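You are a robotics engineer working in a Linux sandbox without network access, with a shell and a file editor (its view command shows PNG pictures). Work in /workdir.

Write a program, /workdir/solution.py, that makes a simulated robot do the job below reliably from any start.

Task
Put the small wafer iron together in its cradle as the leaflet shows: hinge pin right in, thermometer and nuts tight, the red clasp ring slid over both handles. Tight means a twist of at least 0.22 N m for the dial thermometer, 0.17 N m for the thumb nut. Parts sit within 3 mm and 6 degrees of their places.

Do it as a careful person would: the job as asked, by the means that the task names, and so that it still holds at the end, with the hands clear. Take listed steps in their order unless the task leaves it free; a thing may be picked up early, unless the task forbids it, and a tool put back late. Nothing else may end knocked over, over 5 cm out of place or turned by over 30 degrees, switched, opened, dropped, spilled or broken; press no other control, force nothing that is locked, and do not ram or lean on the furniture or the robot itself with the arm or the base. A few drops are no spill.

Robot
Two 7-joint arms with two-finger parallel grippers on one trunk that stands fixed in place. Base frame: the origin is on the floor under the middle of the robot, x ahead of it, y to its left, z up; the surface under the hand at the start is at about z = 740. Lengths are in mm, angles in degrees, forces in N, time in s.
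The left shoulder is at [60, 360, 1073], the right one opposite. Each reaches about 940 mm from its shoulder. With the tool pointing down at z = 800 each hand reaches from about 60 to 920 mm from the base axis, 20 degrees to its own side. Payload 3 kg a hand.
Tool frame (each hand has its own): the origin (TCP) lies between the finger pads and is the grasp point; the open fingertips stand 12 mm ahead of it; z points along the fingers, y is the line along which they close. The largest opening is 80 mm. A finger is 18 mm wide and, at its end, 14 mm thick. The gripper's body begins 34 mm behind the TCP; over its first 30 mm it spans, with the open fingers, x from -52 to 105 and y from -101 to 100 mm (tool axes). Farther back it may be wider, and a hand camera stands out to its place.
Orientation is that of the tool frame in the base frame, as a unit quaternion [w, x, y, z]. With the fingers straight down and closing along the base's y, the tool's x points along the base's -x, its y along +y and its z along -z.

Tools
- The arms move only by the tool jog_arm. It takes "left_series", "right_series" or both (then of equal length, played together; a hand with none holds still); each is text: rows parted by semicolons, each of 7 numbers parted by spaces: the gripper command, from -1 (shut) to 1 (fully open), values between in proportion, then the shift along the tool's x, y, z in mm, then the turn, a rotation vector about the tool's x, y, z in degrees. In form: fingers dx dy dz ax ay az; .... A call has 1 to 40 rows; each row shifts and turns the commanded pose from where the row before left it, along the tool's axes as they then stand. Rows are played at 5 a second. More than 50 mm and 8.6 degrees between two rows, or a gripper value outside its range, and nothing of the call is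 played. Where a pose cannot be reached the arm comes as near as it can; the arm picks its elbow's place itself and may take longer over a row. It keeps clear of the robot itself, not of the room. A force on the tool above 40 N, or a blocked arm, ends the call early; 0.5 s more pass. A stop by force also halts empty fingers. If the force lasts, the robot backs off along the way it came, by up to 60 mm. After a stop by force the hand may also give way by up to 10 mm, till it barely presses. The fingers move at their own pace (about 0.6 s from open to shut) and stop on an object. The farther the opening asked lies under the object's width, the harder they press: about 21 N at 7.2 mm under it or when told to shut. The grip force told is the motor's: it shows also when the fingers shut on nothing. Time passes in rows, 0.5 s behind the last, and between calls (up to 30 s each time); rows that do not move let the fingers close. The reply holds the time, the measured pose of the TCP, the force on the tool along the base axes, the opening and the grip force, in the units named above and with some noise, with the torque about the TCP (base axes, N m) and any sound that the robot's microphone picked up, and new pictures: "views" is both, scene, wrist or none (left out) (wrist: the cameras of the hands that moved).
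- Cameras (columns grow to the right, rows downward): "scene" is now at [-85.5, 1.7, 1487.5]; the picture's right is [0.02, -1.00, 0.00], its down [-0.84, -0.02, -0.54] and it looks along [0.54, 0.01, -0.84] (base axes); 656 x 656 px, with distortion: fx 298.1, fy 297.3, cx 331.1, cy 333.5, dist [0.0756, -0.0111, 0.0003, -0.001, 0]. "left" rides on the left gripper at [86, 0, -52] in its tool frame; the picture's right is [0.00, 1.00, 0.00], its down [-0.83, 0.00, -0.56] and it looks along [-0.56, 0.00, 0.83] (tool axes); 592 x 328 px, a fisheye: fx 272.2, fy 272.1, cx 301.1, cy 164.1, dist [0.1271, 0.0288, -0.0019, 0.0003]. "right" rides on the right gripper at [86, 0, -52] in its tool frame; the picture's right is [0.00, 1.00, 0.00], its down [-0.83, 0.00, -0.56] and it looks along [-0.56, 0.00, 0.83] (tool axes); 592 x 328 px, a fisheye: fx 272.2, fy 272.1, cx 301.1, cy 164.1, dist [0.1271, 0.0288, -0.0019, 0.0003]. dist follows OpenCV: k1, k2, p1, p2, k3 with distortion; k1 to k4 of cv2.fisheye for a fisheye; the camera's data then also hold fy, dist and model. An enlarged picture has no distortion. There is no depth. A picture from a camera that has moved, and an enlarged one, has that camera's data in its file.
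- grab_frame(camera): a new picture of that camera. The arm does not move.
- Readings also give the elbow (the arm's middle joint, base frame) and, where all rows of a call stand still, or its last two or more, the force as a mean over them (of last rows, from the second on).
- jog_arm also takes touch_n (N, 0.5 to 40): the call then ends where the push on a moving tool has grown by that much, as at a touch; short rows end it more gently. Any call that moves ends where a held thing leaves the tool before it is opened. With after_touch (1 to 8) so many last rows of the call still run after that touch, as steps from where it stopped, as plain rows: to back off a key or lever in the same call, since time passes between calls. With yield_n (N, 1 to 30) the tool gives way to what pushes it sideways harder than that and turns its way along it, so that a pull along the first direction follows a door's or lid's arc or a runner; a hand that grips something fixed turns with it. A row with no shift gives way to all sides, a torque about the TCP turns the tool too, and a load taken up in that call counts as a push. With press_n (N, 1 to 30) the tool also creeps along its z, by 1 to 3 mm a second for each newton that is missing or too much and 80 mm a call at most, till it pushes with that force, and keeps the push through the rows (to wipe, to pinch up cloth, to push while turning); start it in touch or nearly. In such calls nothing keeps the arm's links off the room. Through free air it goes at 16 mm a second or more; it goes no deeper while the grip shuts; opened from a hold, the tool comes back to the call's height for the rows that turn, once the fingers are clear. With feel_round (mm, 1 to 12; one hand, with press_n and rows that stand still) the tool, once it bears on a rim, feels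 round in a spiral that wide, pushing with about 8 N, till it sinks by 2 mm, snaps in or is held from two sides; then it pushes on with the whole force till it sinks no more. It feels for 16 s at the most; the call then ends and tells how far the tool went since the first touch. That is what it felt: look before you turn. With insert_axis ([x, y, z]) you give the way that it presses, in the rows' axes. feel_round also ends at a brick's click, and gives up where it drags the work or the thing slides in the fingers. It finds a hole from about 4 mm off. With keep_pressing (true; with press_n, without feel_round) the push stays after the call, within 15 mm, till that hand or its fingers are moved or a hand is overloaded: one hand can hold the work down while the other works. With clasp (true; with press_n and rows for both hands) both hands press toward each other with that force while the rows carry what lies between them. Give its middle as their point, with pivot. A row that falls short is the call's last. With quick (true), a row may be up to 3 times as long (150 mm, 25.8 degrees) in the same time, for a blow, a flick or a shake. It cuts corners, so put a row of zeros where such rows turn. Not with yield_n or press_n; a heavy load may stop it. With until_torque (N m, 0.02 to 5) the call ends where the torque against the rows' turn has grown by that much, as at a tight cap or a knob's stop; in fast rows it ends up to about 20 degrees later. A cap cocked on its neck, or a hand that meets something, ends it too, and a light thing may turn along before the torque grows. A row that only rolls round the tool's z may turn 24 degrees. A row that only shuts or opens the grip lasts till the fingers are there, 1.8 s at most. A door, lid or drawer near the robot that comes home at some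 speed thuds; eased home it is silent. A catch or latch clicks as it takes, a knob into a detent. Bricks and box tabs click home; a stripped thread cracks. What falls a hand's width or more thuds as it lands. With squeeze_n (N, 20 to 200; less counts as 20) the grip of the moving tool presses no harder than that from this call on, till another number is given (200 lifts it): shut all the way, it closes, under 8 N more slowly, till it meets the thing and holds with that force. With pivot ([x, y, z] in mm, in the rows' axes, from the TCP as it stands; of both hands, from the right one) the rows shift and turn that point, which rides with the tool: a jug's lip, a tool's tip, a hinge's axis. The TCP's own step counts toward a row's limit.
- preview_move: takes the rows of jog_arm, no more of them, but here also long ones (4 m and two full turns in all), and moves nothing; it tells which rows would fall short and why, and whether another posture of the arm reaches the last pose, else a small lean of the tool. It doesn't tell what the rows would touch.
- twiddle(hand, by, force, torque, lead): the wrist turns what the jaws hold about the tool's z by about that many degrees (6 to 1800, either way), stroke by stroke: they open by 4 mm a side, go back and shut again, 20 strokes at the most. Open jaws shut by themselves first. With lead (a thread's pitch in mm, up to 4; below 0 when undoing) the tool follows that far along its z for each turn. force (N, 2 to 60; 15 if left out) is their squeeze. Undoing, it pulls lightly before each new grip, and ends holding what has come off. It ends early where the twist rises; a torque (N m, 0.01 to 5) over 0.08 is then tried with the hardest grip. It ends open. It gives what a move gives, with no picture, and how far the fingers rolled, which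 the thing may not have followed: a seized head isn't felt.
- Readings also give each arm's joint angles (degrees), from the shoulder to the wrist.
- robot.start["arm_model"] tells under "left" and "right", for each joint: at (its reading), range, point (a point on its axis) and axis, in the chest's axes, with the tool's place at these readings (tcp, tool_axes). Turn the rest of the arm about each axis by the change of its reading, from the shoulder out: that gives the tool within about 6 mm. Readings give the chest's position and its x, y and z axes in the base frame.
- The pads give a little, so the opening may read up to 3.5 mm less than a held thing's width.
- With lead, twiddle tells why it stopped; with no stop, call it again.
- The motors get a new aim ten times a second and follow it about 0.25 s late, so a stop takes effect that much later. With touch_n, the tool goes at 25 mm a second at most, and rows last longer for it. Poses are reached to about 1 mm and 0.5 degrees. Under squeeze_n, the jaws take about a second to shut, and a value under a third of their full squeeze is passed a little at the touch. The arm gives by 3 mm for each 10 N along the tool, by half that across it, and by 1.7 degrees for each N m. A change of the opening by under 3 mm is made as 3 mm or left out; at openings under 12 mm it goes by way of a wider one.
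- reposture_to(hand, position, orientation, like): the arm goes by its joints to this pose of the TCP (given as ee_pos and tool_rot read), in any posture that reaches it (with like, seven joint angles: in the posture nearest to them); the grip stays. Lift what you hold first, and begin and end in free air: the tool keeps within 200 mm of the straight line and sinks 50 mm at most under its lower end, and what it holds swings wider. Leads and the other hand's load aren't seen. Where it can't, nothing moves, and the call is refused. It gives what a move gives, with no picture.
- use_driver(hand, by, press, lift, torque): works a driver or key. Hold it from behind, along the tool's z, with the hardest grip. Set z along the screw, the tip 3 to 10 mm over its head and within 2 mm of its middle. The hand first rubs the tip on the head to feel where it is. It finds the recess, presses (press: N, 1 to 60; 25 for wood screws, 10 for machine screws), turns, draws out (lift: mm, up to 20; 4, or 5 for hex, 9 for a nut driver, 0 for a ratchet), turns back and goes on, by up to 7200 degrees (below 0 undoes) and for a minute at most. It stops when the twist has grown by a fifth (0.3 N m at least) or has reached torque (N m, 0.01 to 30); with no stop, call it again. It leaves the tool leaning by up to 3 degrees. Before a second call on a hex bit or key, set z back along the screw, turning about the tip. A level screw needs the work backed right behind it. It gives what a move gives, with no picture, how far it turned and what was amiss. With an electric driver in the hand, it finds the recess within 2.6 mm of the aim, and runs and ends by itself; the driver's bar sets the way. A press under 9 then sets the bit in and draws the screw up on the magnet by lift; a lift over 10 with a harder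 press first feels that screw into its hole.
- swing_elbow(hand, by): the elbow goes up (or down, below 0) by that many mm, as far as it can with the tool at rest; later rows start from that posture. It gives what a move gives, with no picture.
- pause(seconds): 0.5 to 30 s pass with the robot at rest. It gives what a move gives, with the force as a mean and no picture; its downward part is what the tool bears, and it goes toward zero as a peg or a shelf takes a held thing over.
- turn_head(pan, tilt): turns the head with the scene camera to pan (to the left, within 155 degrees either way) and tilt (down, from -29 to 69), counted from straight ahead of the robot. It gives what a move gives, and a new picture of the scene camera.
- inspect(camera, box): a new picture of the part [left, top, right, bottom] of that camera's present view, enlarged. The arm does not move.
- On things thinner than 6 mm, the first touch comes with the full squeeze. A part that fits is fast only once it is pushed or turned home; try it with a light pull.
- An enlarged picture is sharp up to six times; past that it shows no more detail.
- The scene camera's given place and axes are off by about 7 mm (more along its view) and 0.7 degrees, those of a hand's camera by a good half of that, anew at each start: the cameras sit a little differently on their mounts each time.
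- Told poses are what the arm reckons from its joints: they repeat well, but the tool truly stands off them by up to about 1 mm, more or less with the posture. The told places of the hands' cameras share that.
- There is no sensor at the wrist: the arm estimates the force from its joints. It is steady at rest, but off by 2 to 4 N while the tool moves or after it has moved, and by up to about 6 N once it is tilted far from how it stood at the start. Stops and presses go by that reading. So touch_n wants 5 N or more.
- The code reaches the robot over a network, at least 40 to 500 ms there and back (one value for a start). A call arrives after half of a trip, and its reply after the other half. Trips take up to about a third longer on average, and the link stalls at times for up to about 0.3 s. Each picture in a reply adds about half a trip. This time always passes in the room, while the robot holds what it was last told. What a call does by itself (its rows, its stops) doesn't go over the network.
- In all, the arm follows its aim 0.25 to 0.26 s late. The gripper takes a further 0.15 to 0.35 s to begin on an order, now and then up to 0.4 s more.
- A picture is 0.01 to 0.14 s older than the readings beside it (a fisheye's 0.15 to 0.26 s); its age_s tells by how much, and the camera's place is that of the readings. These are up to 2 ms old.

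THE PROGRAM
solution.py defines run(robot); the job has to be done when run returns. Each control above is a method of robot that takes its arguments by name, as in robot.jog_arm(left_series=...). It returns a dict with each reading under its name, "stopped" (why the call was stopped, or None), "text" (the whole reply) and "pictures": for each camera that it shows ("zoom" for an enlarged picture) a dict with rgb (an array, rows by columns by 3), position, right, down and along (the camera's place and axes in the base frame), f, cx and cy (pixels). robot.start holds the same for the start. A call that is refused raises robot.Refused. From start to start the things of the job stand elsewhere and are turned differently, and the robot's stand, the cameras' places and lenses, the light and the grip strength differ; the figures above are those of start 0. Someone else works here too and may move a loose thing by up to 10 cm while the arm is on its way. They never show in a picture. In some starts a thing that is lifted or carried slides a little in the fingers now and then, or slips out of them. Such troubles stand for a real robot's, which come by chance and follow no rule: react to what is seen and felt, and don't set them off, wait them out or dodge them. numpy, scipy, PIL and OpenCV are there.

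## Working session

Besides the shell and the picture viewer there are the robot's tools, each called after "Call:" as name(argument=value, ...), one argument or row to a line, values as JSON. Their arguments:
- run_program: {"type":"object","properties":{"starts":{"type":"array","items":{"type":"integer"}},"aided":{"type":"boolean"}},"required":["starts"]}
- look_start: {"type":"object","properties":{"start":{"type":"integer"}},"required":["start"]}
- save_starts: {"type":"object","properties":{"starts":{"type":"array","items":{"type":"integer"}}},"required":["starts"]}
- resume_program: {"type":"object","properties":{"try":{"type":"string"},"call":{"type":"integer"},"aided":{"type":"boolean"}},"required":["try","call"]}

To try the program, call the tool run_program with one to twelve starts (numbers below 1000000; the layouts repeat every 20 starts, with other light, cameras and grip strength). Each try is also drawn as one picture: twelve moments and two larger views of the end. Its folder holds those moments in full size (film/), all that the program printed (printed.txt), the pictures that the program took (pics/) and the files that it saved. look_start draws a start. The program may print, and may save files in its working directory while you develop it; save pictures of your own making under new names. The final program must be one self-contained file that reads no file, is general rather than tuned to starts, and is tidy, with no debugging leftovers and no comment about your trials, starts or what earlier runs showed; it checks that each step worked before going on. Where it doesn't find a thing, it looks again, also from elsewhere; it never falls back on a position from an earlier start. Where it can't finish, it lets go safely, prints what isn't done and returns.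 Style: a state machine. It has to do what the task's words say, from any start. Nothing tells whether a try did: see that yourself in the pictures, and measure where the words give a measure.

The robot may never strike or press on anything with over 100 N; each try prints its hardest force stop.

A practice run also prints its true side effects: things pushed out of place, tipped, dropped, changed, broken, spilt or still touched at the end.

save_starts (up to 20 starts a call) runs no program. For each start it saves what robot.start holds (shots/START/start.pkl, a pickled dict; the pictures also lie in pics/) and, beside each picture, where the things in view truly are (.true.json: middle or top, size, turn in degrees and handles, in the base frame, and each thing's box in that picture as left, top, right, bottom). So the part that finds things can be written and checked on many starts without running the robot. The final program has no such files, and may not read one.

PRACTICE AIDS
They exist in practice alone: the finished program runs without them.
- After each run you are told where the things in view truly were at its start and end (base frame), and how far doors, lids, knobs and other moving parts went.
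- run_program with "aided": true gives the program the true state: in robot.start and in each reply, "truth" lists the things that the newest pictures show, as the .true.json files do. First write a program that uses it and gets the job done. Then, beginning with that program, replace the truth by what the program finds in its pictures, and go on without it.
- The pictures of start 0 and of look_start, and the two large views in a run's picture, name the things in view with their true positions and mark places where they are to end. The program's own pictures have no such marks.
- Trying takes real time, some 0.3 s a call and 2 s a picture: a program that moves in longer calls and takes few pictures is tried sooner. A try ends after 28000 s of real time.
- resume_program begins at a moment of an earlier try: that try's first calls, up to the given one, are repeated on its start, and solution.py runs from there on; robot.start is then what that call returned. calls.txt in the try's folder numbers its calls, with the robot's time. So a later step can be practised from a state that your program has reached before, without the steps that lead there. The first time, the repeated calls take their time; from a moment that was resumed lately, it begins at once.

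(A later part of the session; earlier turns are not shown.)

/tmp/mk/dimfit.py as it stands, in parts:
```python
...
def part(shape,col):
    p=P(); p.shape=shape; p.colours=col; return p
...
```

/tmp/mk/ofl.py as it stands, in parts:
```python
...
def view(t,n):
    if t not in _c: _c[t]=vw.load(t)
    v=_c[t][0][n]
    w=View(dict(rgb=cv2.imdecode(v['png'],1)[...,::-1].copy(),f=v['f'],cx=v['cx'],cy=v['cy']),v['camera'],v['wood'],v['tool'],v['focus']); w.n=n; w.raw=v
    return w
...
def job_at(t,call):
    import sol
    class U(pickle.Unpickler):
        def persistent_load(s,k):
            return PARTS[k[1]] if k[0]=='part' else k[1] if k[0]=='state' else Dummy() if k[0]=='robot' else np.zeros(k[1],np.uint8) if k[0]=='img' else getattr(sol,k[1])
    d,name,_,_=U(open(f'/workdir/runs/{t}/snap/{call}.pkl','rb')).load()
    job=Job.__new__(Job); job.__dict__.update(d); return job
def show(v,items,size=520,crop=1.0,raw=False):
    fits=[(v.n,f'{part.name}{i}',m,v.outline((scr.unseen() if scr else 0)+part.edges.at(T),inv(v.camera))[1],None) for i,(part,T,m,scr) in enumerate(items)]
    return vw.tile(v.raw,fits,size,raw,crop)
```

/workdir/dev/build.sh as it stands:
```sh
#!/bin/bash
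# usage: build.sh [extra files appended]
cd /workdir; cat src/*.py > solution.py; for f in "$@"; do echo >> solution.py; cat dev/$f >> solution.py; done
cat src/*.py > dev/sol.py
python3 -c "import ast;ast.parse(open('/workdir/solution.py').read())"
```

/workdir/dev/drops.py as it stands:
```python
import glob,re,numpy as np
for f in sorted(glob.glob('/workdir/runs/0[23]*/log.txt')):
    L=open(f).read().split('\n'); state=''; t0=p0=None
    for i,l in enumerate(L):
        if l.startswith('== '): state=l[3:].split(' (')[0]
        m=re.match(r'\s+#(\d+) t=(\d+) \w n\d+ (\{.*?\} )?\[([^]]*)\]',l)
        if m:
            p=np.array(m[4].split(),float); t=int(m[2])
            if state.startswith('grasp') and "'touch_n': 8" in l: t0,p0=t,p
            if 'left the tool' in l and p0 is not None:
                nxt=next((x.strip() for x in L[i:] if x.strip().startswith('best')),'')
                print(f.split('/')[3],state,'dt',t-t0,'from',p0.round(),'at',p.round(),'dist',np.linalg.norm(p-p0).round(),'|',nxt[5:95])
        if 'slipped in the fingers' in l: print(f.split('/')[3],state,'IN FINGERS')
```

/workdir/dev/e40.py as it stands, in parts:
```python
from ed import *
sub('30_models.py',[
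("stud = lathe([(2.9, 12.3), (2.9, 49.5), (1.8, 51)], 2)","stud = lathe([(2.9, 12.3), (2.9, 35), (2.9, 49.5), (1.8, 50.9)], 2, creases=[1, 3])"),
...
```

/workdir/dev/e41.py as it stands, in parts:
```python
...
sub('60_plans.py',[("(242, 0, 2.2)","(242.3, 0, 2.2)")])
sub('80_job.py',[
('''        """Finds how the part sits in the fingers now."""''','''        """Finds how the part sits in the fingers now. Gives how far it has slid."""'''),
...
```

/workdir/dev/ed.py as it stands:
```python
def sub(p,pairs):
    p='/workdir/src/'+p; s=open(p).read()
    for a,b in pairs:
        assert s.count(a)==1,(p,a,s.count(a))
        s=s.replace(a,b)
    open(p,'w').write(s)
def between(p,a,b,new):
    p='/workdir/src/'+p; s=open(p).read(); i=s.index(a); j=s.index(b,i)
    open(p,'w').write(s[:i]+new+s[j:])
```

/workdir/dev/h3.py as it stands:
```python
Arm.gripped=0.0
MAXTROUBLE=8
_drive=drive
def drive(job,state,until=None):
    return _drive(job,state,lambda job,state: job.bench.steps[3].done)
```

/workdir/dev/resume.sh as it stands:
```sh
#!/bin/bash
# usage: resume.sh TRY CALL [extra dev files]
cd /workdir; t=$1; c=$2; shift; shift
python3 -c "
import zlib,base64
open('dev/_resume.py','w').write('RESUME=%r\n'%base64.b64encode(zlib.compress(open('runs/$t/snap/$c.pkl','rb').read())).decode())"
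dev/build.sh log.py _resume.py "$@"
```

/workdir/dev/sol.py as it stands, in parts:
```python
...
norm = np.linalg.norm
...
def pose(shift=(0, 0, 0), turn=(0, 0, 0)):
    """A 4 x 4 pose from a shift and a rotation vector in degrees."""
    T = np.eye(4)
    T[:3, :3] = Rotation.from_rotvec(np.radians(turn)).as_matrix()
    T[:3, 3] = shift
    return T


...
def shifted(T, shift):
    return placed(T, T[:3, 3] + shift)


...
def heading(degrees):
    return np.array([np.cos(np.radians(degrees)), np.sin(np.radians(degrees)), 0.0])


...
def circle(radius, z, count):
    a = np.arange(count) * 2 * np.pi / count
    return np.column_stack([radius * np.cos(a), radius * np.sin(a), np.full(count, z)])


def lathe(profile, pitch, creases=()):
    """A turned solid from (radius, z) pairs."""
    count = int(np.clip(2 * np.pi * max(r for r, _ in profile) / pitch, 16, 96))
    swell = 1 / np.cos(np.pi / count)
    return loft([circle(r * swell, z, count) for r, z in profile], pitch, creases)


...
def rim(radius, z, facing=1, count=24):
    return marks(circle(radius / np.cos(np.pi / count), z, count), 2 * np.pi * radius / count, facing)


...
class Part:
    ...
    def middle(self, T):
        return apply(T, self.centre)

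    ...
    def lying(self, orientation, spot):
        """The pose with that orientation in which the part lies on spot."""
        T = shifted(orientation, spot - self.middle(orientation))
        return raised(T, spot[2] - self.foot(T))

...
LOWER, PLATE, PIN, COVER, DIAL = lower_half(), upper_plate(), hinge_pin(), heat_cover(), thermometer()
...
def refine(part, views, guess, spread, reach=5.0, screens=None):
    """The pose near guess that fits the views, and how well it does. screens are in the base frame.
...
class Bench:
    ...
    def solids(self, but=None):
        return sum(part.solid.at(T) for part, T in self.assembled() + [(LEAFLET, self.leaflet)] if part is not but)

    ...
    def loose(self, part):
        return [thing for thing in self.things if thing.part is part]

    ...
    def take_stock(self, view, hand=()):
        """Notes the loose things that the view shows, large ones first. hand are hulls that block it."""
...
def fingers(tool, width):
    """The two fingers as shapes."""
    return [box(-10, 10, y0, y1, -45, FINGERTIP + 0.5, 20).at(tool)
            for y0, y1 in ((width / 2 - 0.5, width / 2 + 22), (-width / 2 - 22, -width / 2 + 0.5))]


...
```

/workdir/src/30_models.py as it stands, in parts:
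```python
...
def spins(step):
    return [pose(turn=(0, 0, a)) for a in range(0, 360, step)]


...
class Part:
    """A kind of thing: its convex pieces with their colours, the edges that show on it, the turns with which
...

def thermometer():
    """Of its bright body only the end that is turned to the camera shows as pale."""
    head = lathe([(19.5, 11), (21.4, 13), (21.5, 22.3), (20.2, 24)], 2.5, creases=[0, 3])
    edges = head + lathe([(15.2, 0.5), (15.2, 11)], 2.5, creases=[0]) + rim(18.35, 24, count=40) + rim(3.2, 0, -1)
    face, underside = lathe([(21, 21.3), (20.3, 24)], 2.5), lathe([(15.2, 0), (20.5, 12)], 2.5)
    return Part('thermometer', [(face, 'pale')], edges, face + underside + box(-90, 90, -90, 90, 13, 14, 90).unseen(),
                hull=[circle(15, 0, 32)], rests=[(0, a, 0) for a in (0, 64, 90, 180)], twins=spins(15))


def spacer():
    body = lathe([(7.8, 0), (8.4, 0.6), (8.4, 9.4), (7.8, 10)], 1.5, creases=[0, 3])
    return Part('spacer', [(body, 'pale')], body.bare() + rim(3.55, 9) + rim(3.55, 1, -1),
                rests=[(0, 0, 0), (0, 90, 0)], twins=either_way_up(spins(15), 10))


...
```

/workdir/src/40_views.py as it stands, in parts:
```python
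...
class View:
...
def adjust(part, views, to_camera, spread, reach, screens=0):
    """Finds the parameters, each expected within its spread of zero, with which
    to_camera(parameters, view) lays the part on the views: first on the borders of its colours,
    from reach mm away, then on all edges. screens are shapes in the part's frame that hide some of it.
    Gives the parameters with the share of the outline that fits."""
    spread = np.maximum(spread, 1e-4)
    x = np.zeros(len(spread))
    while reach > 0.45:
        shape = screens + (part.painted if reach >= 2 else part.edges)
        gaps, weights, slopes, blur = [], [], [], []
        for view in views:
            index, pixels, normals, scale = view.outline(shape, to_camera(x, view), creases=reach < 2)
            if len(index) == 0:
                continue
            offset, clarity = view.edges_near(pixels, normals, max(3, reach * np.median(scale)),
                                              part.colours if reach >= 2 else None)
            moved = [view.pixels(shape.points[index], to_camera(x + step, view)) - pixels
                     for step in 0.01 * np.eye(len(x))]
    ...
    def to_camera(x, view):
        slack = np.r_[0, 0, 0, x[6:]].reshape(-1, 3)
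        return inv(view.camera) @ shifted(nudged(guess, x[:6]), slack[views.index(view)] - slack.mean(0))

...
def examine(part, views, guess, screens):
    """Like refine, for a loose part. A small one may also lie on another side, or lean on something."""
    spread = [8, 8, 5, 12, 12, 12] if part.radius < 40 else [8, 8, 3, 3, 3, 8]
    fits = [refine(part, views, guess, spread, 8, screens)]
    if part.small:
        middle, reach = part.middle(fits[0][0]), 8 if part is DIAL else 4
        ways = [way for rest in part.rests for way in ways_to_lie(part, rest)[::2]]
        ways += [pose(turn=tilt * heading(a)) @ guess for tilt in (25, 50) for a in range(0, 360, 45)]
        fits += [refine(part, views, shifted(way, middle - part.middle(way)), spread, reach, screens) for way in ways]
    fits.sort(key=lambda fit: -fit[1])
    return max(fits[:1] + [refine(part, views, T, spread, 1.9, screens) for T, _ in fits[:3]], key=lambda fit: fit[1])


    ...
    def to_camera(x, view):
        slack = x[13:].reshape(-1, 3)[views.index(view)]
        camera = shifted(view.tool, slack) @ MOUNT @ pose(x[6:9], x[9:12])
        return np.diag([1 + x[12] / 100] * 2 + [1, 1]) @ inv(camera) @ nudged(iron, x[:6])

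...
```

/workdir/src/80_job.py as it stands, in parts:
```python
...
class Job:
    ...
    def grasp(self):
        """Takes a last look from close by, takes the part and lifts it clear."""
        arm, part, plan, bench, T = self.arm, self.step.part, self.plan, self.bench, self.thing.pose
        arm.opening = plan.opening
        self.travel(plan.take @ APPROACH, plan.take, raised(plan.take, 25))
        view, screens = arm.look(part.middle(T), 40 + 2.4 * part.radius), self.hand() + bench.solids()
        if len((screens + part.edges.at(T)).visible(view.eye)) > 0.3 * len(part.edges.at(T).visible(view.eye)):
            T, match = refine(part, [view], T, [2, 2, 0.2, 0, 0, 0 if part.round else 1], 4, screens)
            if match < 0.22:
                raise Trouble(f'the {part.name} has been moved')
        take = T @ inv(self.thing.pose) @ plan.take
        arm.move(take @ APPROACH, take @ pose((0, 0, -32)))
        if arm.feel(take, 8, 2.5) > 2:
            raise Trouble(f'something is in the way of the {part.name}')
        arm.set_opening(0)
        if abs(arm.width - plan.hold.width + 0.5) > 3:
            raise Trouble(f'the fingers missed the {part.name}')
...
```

View /tmp/m.png

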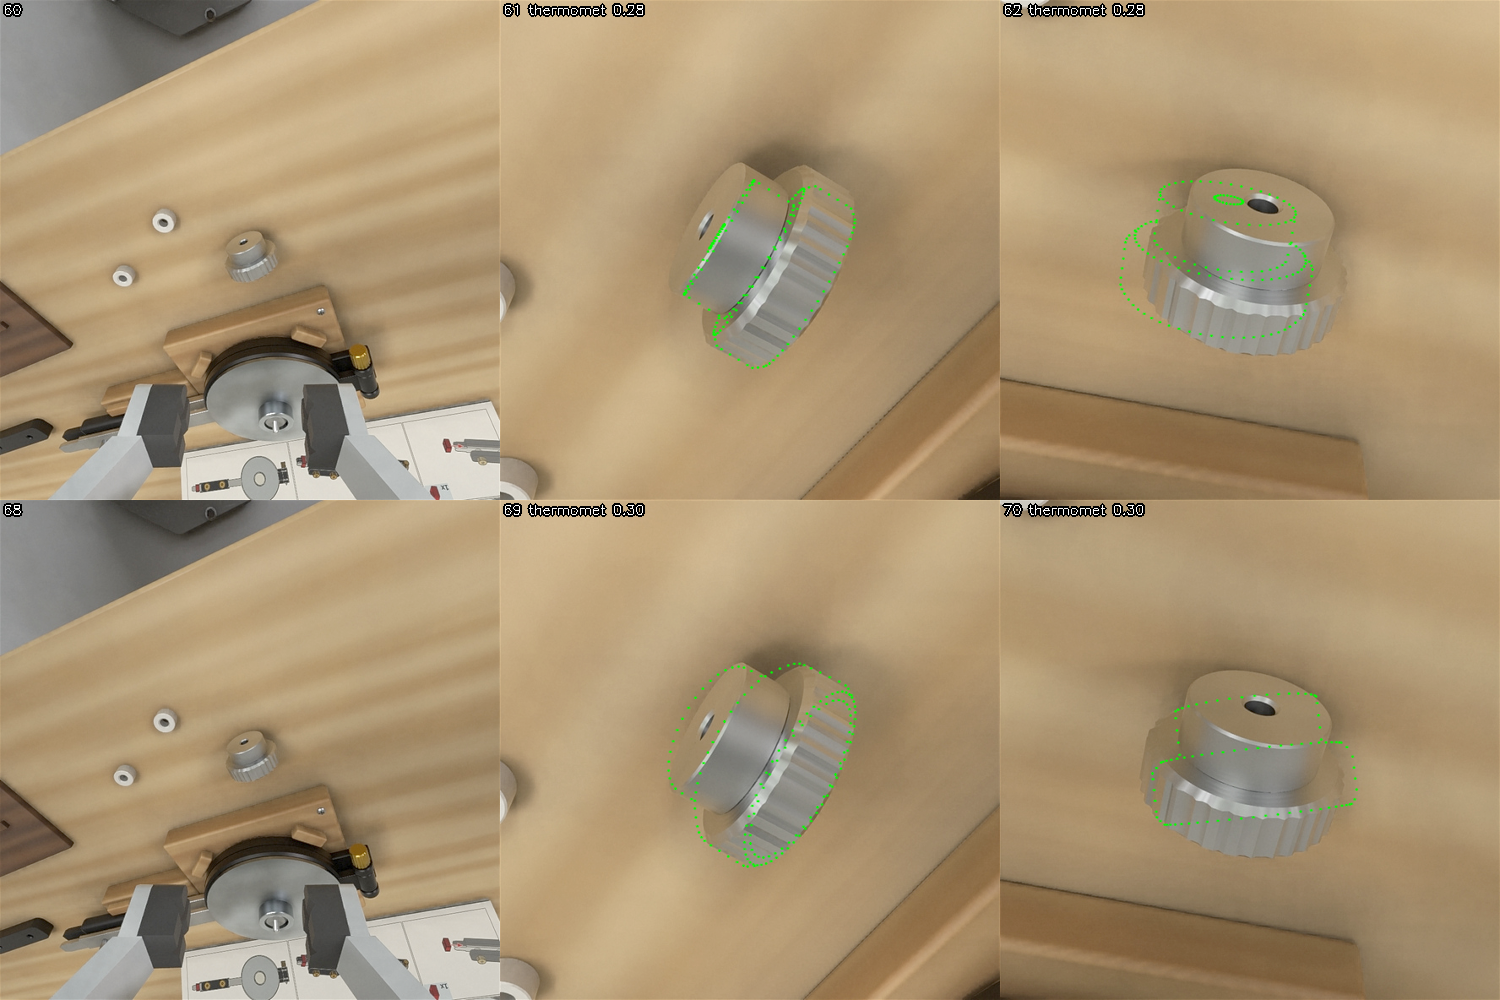

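```bash
cd /workdir/dev; cat > d3.py <<'EOF'
from ofl import *
import sol
t='036_start101'; b=job_at(t,236).bench; S=b.solids()
g=DIAL.lying(pose(turn=(0,90,0)),np.array([436,11,740.]))
V=[view(t,n) for n in (61,62)]
T0,m=refine(DIAL,V,g,[8,8,5,12,12,12],1.9,S); T0,m=refine(DIAL,V,T0,[8,8,5,12,12,12],1.9,S); print(DIAL.middle(T0),T0[:3,2],m)
cv2.imwrite('/tmp/m.png',np.hstack([show(v,[(DIAL,T0,m,None)],600,0.6) for v in V]))
old=DIAL.painted
rng=np.random.default_rng(0)
for name,p in (('old',old),('edges',DIAL.edges)):
    DIAL.painted=p
    for reach in (1.9,4,8,12):
        res=[]
        for d in (2,5,10,20):
            ok=0
            for k in range(10):
                T=shifted(T0,d*heading(36*k)); mid=DIAL.middle(T); T=pose(turn=(0,0,rng.uniform(-15,15)))@T; T=shifted(T,mid-DIAL.middle(T))
                T,m=refine(DIAL,V,T,[8,8,5,12,12,12],reach,S); T,m=refine(DIAL,V,T,[8,8,5,12,12,12],1.9,S)
                ok+=norm(DIAL.middle(T)-DIAL.middle(T0))<1.5
            res.append(int(ok))
        print(name,reach,res)
    for n in (60,63,64,67,68,71,75):
        b.things=[x for x in b.things if x.part is not DIAL]; v=view(t,n); b.take_stock(v,[f.points for f in fingers(v.tool,80)])
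        print('   ',n,[(DIAL.middle(x.pose).round(),x.pose[:3,2],round(x.trust,2)) for x in b.loose(DIAL)])
EOF
python3 d3.py
```

```text
[435.87  10.89 761.72] [ 1.   -0.   -0.03] 0.5421384699206269
old 1.9 [9, 0, 0, 0]
old 4 [0, 0, 0, 0]
old 8 [0, 0, 0, 0]
old 12 [0, 0, 0, 0]
    60 [(array([436.,  11., 762.]), array([ 1.,  0., -0.]), 0.54)]
    63 [(array([440.,  12., 762.]), array([ 1.  ,  0.05, -0.  ]), 0.25)]
    64 [(array([ 756., -285.,  759.]), array([0.67, 0.6 , 0.44]), 0.24)]
    67 [(array([436.,  14., 762.]), array([ 0.98, -0.2 ,  0.  ]), 0.26)]
    68 [(array([436.,  11., 762.]), array([ 1., -0., -0.]), 0.53)]
    71 [(array([440.,  12., 762.]), array([ 1.  ,  0.02, -0.  ]), 0.25)]
    75 [(array([442.,   9., 752.]), array([0., 0., 1.]), 0.22)]
edges 1.9 [9, 0, 0, 0]
edges 4 [5, 3, 0, 0]
edges 8 [0, 0, 0, 0]
edges 12 [0, 0, 0, 0]
    60 [(array([436.,  11., 762.]), array([ 1.,  0., -0.]), 0.54)]
    63 [(array([436.,  11., 762.]), array([ 1.  , -0.01, -0.  ]), 0.51)]
    64 [(array([ 756., -285.,  759.]), array([0.67, 0.6 , 0.44]), 0.24)]
    67 [(array([436.,  11., 762.]), array([ 1.  , -0.01, -0.  ]), 0.49)]
    68 [(array([436.,  11., 762.]), array([ 1., -0., -0.]), 0.53)]
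    71 [(array([436.,  11., 762.]), array([ 1., -0., -0.]), 0.52)]
    75 [(array([436.,  11., 762.]), array([ 1., -0., -0.]), 0.52)]
```

View /tmp/m.png

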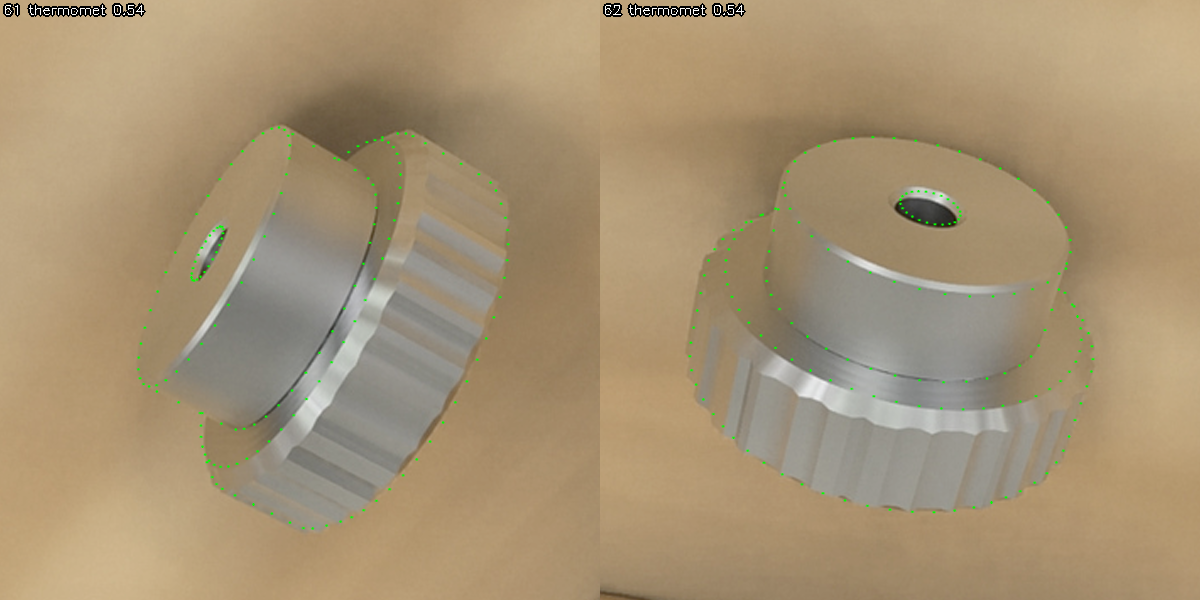

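```bash
cd /workdir/dev; python3 - <<'EOF'
from ed import *
between('30_models.py','def thermometer():','def spacer():','''def thermometer():
    head = lathe([(19.5, 11), (21.4, 13), (21.5, 22.3), (20.2, 24)], 2.5, creases=[0, 3])
    edges = head + lathe([(15.2, 0.5), (15.2, 11)], 2.5, creases=[0]) + rim(18.35, 24, count=40) + rim(3.2, 0, -1)
    return Part('thermometer', [(lathe([(21, 21.3), (20.3, 24)], 2.5), 'pale')], edges, hull=[circle(15, 0, 32)],
                rests=[(0, a, 0) for a in (0, 64, 90, 180)], twins=spins(15))


''')
sub('40_views.py',[
('''    while reach > 0.45:
        shape = screens + (part.painted if reach >= 2 else part.edges)
''','''    toppled = part is DIAL and (views[0].camera @ to_camera(x, views[0]))[2, 2] < 0.8   # its body shows pale then
    while reach > 0.45:
        shape = screens + (part.edges if reach < 2 or toppled else part.painted)
'''),
('''    fits = [refine(part, views, guess, spread, 8, screens)]
    if part.small:
        middle, reach = part.middle(fits[0][0]), 8 if part is DIAL else 4
''','''    fits = [refine(part, views, guess, spread, reach, screens) for reach in (8, 4, 1.9)]
    if part.small:
        middle = part.middle(max(fits, key=lambda fit: fit[1])[0])
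'''),
("spread, reach, screens) for way in ways]","spread, 4, screens) for way in ways]"),
])
sub('80_job.py',[('''            T, match = refine(part, [view], T, [2, 2, 0.2, 0, 0, 0 if part.round else 1], 4, screens)
''','''            spread = [2, 2, 0.2, 0, 0, 0 if part.round else 1]
            T, match = max((refine(part, [view], T, spread, reach, screens) for reach in (4, 1.9)),
                           key=lambda fit: fit[1])
''')])
EOF
cd /workdir; dev/build.sh log.py; cd dev; cat > d4.py <<'EOF'
from ofl import *
for t,call,sets in (('036_start101',236,[(60,61,62),(68,69,70),(72,73,74),(56,57,58)]),('035_start101',169,[(47,48,49),(52,53,54),(56,57,58),(60,61,62)])):
    b=job_at(t,call if t[2]=='6' else 178).bench
    for n,*ns in sets:
        b.things=[x for x in b.things if x.part is not DIAL]; v=view(t,n); b.take_stock(v,[f.points for f in fingers(v.tool,80)])
        for x in b.loose(DIAL):
            T,m=examine(DIAL,[view(t,k) for k in ns],x.pose,b.solids())
            print(t,n,DIAL.middle(x.pose).round(),x.pose[:3,2],round(x.trust,2),'->',DIAL.middle(T),T[:3,2],round(m,2))
EOF
python3 d4.py
```

```text
036_start101 60 [436.  11. 762.] [ 1.  0. -0.] 0.54 -> [435.88  10.88 761.61] [ 1.   -0.   -0.03] 0.55
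036_start101 68 [436.  11. 762.] [ 1. -0. -0.] 0.53 -> [436.03  10.78 761.36] [ 1.    0.   -0.03] 0.53
036_start101 72 [436.  11. 762.] [ 1.    0.01 -0.  ] 0.54 -> [435.71  10.89 761.63] [ 1.    0.   -0.02] 0.57
036_start101 56 [439.  13. 752.] [-0.  0. -1.] 0.38 -> [434.58  14.66 751.92] [ 0.02 -0.01 -1.  ] 0.67
035_start101 47 [ 692. -249.  752.] [-0. -0.  1.] 0.37 -> [ 699.93 -248.38  752.01] [ 0.02 -0.   -1.  ] 0.62
035_start101 52 [ 702. -246.  752.] [-0. -0. -1.] 0.35 -> [ 698.2  -246.    751.85] [ 0.02 -0.   -1.  ] 0.62
035_start101 56 [438.  14. 752.] [-0.  0. -1.] 0.39 -> [434.29  15.34 751.84] [ 0.02 -0.   -1.  ] 0.66
035_start101 60 [439.  11. 752.] [-0.  0. -1.] 0.39 -> [435.18  12.74 751.92] [ 0.03  0.   -1.  ] 0.68
```

```bash
cd /workdir; dev/resume.sh 036_start101 236 h3.py
```

```text
(no output)
```

Call:
resume_program(
  try="036_start101",
  call=236,
)

```text
start 101: the program ran to its end; ended at 601 s after 32 calls; force stops 0; side effects: none; picture: runs/037_start101/film.png
truly, at the start (base frame, mm): upper baking plate middle [407.0, 176.0, 766.0], turned 98.0 degrees; hinge pin middle [411.0, -259.0, 756.0], turned -85.0 degrees; heat cover middle [610.0, 190.0, 751.0], turned -96.0 degrees; handle grip middle [602.0, -399.0, 747.0], turned 96.0 degrees; clasp ring middle [450.0, -501.0, 754.0], turned 122.0 degrees; heat spacer middle [677.0, -170.0, 745.0], turned -20.0 degrees; heat spacer middle [426.0, -107.0, 745.0], turned 28.0 degrees; dial thermometer middle [754.0, -280.0, 752.0], turned -158.0 degrees; thumb nut middle [450.0, -326.0, 754.0], turned -85.0 degrees; thumb nut middle [487.0, -408.0, 754.0], turned -44.0 degrees; iron parts board middle [420.0, -324.0, 746.0], turned -85.0 degrees; small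 iron lower half middle [592.0, -105.0, 779.0], turned -90.0 degrees; leaflet middle [835.0, -11.0, 873.0], turned -94.0 degrees
truly, at the end (base frame, mm): upper baking plate middle [588.0, -106.0, 801.0], turned -92.0 degrees; hinge pin middle [588.0, 70.0, 784.0], turned -91.0 degrees; heat cover middle [591.0, -24.0, 799.0], turned -112.0 degrees; handle grip middle [602.0, -399.0, 747.0], turned 96.0 degrees; clasp ring middle [450.0, -501.0, 754.0], turned 122.0 degrees; heat spacer middle [391.0, -45.0, 745.0], turned 31.0 degrees; heat spacer middle [426.0, -107.0, 745.0], turned 28.0 degrees; dial thermometer middle [591.0, -24.0, 822.0], turned -69.0 degrees; thumb nut middle [450.0, -326.0, 754.0], turned -85.0 degrees; thumb nut middle [487.0, -408.0, 754.0], turned -44.0 degrees; small iron lower half middle [592.0, -105.0, 779.0], turned -91.0 degrees; leaflet middle [835.0, -11.0, 873.0], turned -94.0 degrees; take-home box left lid wing middle [399.0, -817.0, 741.0], turned to 0.0 degrees (shut 90.0, open 0.0); take-home box lid flap middle [502.0, -722.0, 741.0], turned to 0.0 degrees (shut 90.0, open 0.0); iron parts board middle [420.0, -324.0, 746.0], turned -85.0 degrees; take-home box lid middle [502.0, -820.0, 741.0], turned to 0.0 degrees (shut 90.0, open 0.0)
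truly, parts that move: take-home box lid flap turns from 90 (shut) to 0 (open) degrees: 0 at the start, 0 to 0 on the way, 0 at the end; take-home box left lid wing turns from 90 (shut) to 0 (open) degrees: 0 at the start, 0 to 0 on the way, 0 at the end; take-home box lid turns from 90 (shut) to 0 (open) degrees: 0 at the start, 0 to 0 on the way, 0 at the end
```

```bash
cd /workdir; grep -E "^==|best|!!|plan|gauge|touch_n|twiddle|fit|track" runs/037_start101/log.txt | cut -c1-250 | tail -50
```

```text
== choose thermometer (call 236)
== measure thermometer (call 236)
    plan thermometer 0.1s left 6.9 open 57 take [445.  11. 766.] yaw 0 sw [ 0. 30.] put [590. -27. 831.] yaw -0 sw [ -0. -60.]
    best thermometer [61, 62] [436.   11.1 761.2] z [ 1.    0.   -0.03] 0.55 of [0.54 0.54 0.54] 
== grasp thermometer (call 245)
    fit thermometer [63] [-0.62 -0.76 -0.02  0.   -0.   -0.  ] 0.38
    fit thermometer [63] [-0.1  -0.72 -0.02  0.   -0.   -0.  ] 0.47
  #250 t=462 l n14 {'touch_n': 8} [445.2  10.3 766.9] err [ 0.5  -0.12  0.54] [0.2 0.  0.2] F [ 0.4  1.  -1.1] J [ -5  49  43 112 -18  57  48] w 57.4 0.2 
== carry thermometer (call 252)
    gauge thermometer [64] [ 1.1 -0.3 -0.2] [-0.   0.8  0.2] 0.55
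    track upper plate [65] [ 3.83  1.36 -0.4 ] [-0.   -0.01 -0.  ] 0.6 0.3s
    fit upper plate [65] [-0.08  0.02 -0.01  0.   -0.   -0.  ] 0.69
== push thermometer (call 259)
  #260 t=482 l n18 {'touch_n': 7.0} [589.9 -25.  840.1] err [-1.16 -0.33 18.08] [ 0.1  0.1 -0.2] F [0.1 0.9 0.5] J [103  74 -64 124   0 -16  82] w 42.6 26.3 stopped in row 9 (left hand): the force on the tool changed by as much as was asked; the comm
  #261 t=485 l n13 {'touch_n': 20} [590.3 -24.8 835.1] err [-0.76 -0.13 13.08] [-0.1 -0.2 -0.2] F [-2.1  0.7  0.8] J [103  75 -64 124   1 -16  82] w 42.6 25.7 stopped in row 11 (left hand): the force on the tool changed by as much as was asked; the c
== tighten thermometer (call 261)
  #264 t=559 twiddle {'hand': 'left', 'by': 1800, 'lead': 1.0, 'torque': 0.28600000000000003} | fingers rolled: 1150.0 | strokes: 7
  #265 t=598 twiddle {'hand': 'left', 'by': 830, 'lead': 1.0, 'torque': 0.28600000000000003} | fingers rolled: 318.0 | strokes: 4 | stopped: the twist at the wrist rose to the torque asked for
== check thermometer (call 267)
    track upper plate [66] [-0.04  2.77  0.12] [-0.03 -0.   -2.07] 0.79 0.3s
    fit upper plate [66] [-0.12  0.34  0.   -0.   -0.    0.  ] 0.91
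    best thermometer [66] [591.8 -23.7 823. ] z [0. 0. 1.] 0.76 of [0.75 0.75 0.75] [0.4 0.5]
== choose thermometer (call 268)
```

```bash
cd /workdir; python3 dev/drops.py 2>&1 | cut -c1-220 | tail -40
```

```text
026_start22 grasp handle grip dt 3 from [ 575. -353.  754.] at [ 576. -353.  780.] dist 26.0 | handle grip [95, 96] [ 575.4 -353.2  746.5] z [-0.  0.  1.] 0.88 of []
026_start23 grasp thermometer dt 4 from [ 555. -270.  764.] at [ 555. -270.  790.] dist 26.0 | thermometer [44, 45] [ 553.9 -268.6  751.8] z [-0.02 -0.    1.  ] 0.81 of []
026_start24 carry heat cover dt 5 from [555. 346. 763.] at [554. 338. 860.] dist 97.0 | heat cover [49, 50] [554.5 344.6 751.3] z [-0.02 -0.01  1.  ] 0.42 of []
026_start25 carry upper plate IN FINGERS
026_start25 carry upper plate IN FINGERS
029_start40 set_down thumb nut dt 4 from [595. -73. 828.] at [505. -38. 863.] dist 103.0 | thumb nut [98, 99] [ 457.3 -249.4  753.7] z [-0.01  0.01  1.  ] 0.93 of [0.93 0.93 0.93]
029_start48 carry heat cover dt 6 from [578. 509. 762.] at [578. 482. 861.] dist 102.0 | heat cover [44, 45] [578.9 508.6 751.5] z [-0.  0.  1.] 0.75 of [0.75]
029_start48 carry clasp ring dt 7 from [ 378. -332.  761.] at [ 535. -104.  824.] dist 284.0 | clasp ring [106, 107] [ 474.  -115.7  747.1] z [-0.2  -0.27  0.94] 0.51 of [0.51 0.51 0.5 
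030_start54 carry handle grip dt 6 from [ 705. -428.  755.] at [ 704. -428.  846.] dist 91.0 | handle grip [70, 71] [ 702.4 -428.7  746.6] z [-0. -0.  1.] 0.9 of [0.9]
030_start55 carry thumb nut dt 6 from [ 526. -366.  758.] at [ 620. -215.  846.] dist 198.0 | thumb nut [83, 84] [ 580.  -217.6  745.8] z [-0.01  0.    1.  ] 0.91 of [0.91 0.91 0.9 ]
030_start55 grasp thumb nut dt 4 from [ 578. -220.  757.] at [ 577. -220.  782.] dist 25.0 | thumb nut [88, 89] [ 583.5 -223.7  746. ] z [-0.01 -0.01  1.  ] 0.92 of [0.92 0.92 0.92]
030_start70 grasp hinge pin dt 3 from [ 468. -171.  762.] at [ 468. -171.  787.] dist 24.0 | hinge pin [30, 31] [ 497.  -170.9  755. ] z [0.99 0.1  0.  ] 0.87 of [0.84]
031_start66 carry hinge pin dt 5 from [513.  43. 756.] at [573.  93. 830.] dist 107.0 | hinge pin [39, 40] [531.   75.6 745.4] z [ 0.67 -0.73 -0.11] 0.7 of [0.69]
031_start70 carry upper plate dt 4 from [519. 243. 766.] at [519. 242. 856.] dist 90.0 | upper plate [35, 36] [520.3 164.6 764.9] z [-0.  0.  1.] 0.8 of [0.8]
031_start82 carry spacer IN FINGERS
032_start87 carry clasp ring dt 8 from [ 592. -430.  761.] at [ 743. -214.  820.] dist 269.0 | clasp ring [102, 103] [ 726.8 -260.7  745.2] z [-0.02  0.16  0.99] 0.6 of [0.51 0.47 0.46]
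032_start95 grasp heat cover dt 4 from [699. 253. 762.] at [700. 252. 787.] dist 25.0 | heat cover [37, 38] [699.7 253.4 750.9] z [ 0. -0.  1.] 0.82 of [0.82]
032_start97 carry handle grip dt 5 from [ 570. -257.  754.] at [ 573. -214.  860.] dist 115.0 | handle grip [70, 71] [ 577.4 -254.8  746.7] z [0. 0. 1.] 0.92 of [0.92]
032_start97 carry thumb nut dt 6 from [ 472. -201.  763.] at [ 556. -122.  840.] dist 138.0 | thumb nut [93, 94] [515.7 -97.6 751.1] z [0.79 0.62 0.  ] 0.99 of [0.99 0.99 0.99]
034_start101 carry thermometer dt 6 from [ 752. -284.  763.] at [ 730. -250.  862.] dist 107.0 | thermometer [48, 49] [ 703.1 -248.2  741.5] z [-0.3  -0.03  0.95] 0.29 of [0.29]
034_start104 grasp upper plate dt 4 from [328. 347. 766.] at [328. 347. 792.] dist 26.0 | upper plate [23, 24] [342.2 265.5 765.8] z [0. 0. 1.] 0.8 of [0.8]
034_start107 carry heat cover dt 6 from [740. 373. 763.] at [740. 216. 860.] dist 185.0 | heat cover [43, 44] [739.8 252.9 751.1] z [-0. -0.  1.] 0.71 of [0.71]
034_start111 push hinge pin dt 25 from [ 528. -316.  764.] at [683.  72. 794.] dist 419.0 | hinge pin [40] [739.9  69.7 784.9] z [ 1.   -0.01 -0.  ] 0.33 of [0.33 0.29 0.29] [-1.6  0
034_start91 carry upper plate IN FINGERS
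035_start101 grasp thermometer dt 4 from [ 699. -249.  771.] at [ 699. -249.  796.] dist 25.0 | thermometer [53, 54] [ 698.3 -245.9  751.8] z [ 0.03  0.01 -1.  ] 0.63 of [0.62 0.62 0.62]
```

```bash
cd /workdir; dev/build.sh log.py; (timeout 560 python3 dev/mock.py 7 0 1 2 3 4 5 6 7 8 9 > /tmp/k0.txt 2>&1 &); timeout 560 python3 dev/mock.py 7 10 11 12 13 14 15 16 17 18 19 > /tmp/k1.txt 2>&1; sleep 15; cat /tmp/k0.txt /tmp/k1.txt | cut -c1-600
```

```text
0 7 FAIL 3s drop hinge pin [506. 205.] [-1.  0.  0.]; !! measure no hand can take the hinge pin
1 7 OK 38s relay spacer 1 16.8 (array([392., -44.]), array([0., 0., 1.])); move thermometer [ 785. -307.]; drop thermometer [ 781. -309.] [-1.  0.  0.]; drop thermometer [ 786. -312.] [-0.  0. -1.]; relay thermometer 3 30.4 (array([420.,  16.]), array([-1. ,  0. , -0.2])); move thermometer [362.  92.]; drop spacer [ 536. -160.] [-1.  0.  0.]; move spacer [358.  40.]; relay spacer 2 10 (array([437., -44.]), array([-1. ,  0. , -0.2])); drop spacer [376.  31.] [-1.  0.  0.]; drop clasp ring [ 486. -458.] [-1.  0.  0.]
2 7 OK 19s move thermometer [ 777. -398.]; move spacer [ 385. -125.]; drop spacer [ 366. -362.] [-1.  0.  0.]
3 7 OK 14s drop heat cover [683. 268.] [0. 0. 1.]; drop thermometer [669. 242.] [-1.  0.  0.]
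4 7 OK 18s move hinge pin [ 324. -156.]; move spacer [439. -47.]; move spacer [ 508. -232.]; drop thumb nut [ 432. -252.] [0. 0. 1.]
5 7 OK 17s move handle grip [490. -38.]; move thermometer [ 791. -334.]; move thermometer [ 764. -296.]; drop thumb nut [ 654. -161.] [-1.  0.  0.]; relay thumb nut 13 22.5 (array([529., -34.]), array([-0.4,  0. ,  0.9])); drop thumb nut [534. -35.] [-1.  0.  0.]
6 7 OK 15s move heat cover [682. 375.]; relay thermometer 1 43 (array([582.,  16.]), array([0., 0., 1.])); move handle grip [ 819. -292.]; move clasp ring [ 734. -194.]
7 7 FAIL 13s move upper plate [481. 240.]; move heat cover [765. 462.]; relay thermometer 2 43 (array([622., -64.]), array([0., 0., 1.])); move spacer [551. -34.]; drop spacer [ 677. -105.] [0. 0. 1.]; drop handle grip [ 831. -113.] [0. 0. 1.]; !! measure no hand can take the handle grip
10 7 OK 18s move upper plate [429. 120.]; drop upper plate [581. 294.] [0. 0. 1.]; !! search the upper plate is lost; move upper plate [528. 353.]; move upper plate [469. 293.]; drop handle grip [ 683. -244.] [0. 0. 1.]; relay clasp ring 8 23.6 (array([492.,  -4.]), array([-1. ,  0. , -0.2])); drop clasp ring [ 416. -257.] [-1.  0.  0.]
11 7 FAIL 16s relay spacer 3 16.8 (array([582.,  16.]), array([0., 0., 1.])); relay spacer 2 16.8 (array([622.,  76.]), array([0., 0., 1.])); drop upper plate [512. -39.] [0. 0. 1.]; move thermometer [ 747. -497.]; move spacer [543. -63.]; move handle grip [ 654. -412.]; !! measure no hand can take the handle grip
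12 7 OK 21s relay spacer 3 16.8 (array([382., -14.]), array([0., 0., 1.])); move heat cover [771. 245.]; move heat cover [828. 235.]; move spacer [ 474. -538.]; drop handle grip [ 431. -142.] [0. 0. 1.]
13 7 FAIL 4s drop hinge pin [ 525. -106.] [-1.  0.  0.]; drop heat cover [960.  64.] [0. 0. 1.]; !! search the heat cover is lost; !! measure no hand can take the heat cover
14 7 FAIL 12s move thermometer [ 569. -332.]; move thermometer [ 474. -321.]; move thermometer [ 562. -283.]; drop handle grip [ 579. -177.] [0. 0. 1.]; !! measure no hand can take the handle grip
15 7 OK 18s move upper plate [487. 228.]; drop hinge pin [ 464. -186.] [-1.  0.  0.]; move hinge pin [ 433. -242.]; drop hinge pin [520. -81.] [-1.  0.  0.]; drop hinge pin [457. 190.] [-1.  0.  0.]; drop heat cover [477.  82.] [0. 0. 1.]; move heat cover [410.  46.]; drop heat cover [470. 188.] [0. 0. 1.]; !! search the heat cover is lost
16 7 FAIL 11s drop upper plate [473. 224.] [0. 0. 1.]; move hinge pin [ 567. -227.]; move spacer [ 723. -323.]; move handle grip [579. -97.]; drop handle grip [ 577. -165.] [0. 0. 1.]; !! measure no hand can take the handle grip
17 7 FAIL 5s drop thermometer [914.  58.] [-1.  0.  0.]; !! search the thermometer is lost; !! measure the thermometer is not where it was
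18 7 OK 20s relay spacer 1 16.8 (array([522., -14.]), array([0., 0., 1.])); move heat cover [678. 401.]; move heat cover [589. 407.]; move heat cover [653. 341.]
19 7 OK 19s move spacer [ 523. -324.]; move upper plate [357.  79.]; move upper plate [328.  17.]; drop thumb nut [ 548. -339.] [-1.  0.  0.]
```

```bash
cd /workdir; tail -n 2 /tmp/k0.txt | cut -c1-500; pkill -f mock.py; dev/build.sh log.py
```

```text
8 7 OK 32s relay spacer 1 16.8 (array([422.,  36.]), array([0., 0., 1.])); relay handle grip 3 30 (array([422., 486.]), array([0., 0., 1.])); move upper plate [356. 245.]; move handle grip [375. 480.]; move clasp ring [ 331. -405.]; relay clasp ring 1 23.6 (array([342.,  66.]), array([-1.,  0.,  0.])); drop clasp ring [ 332. -274.] [0. 0. 1.]; relay clasp ring 10 23.6 (array([342.,  66.]), array([-1. ,  0. , -0.2]))
9 7 OK 16s relay spacer 1 16.8 (array([522.,  36.]), array([0., 0., 1.])); move heat cover [637. 435.]; move heat cover [683. 509.]; move spacer [436. -10.]
```

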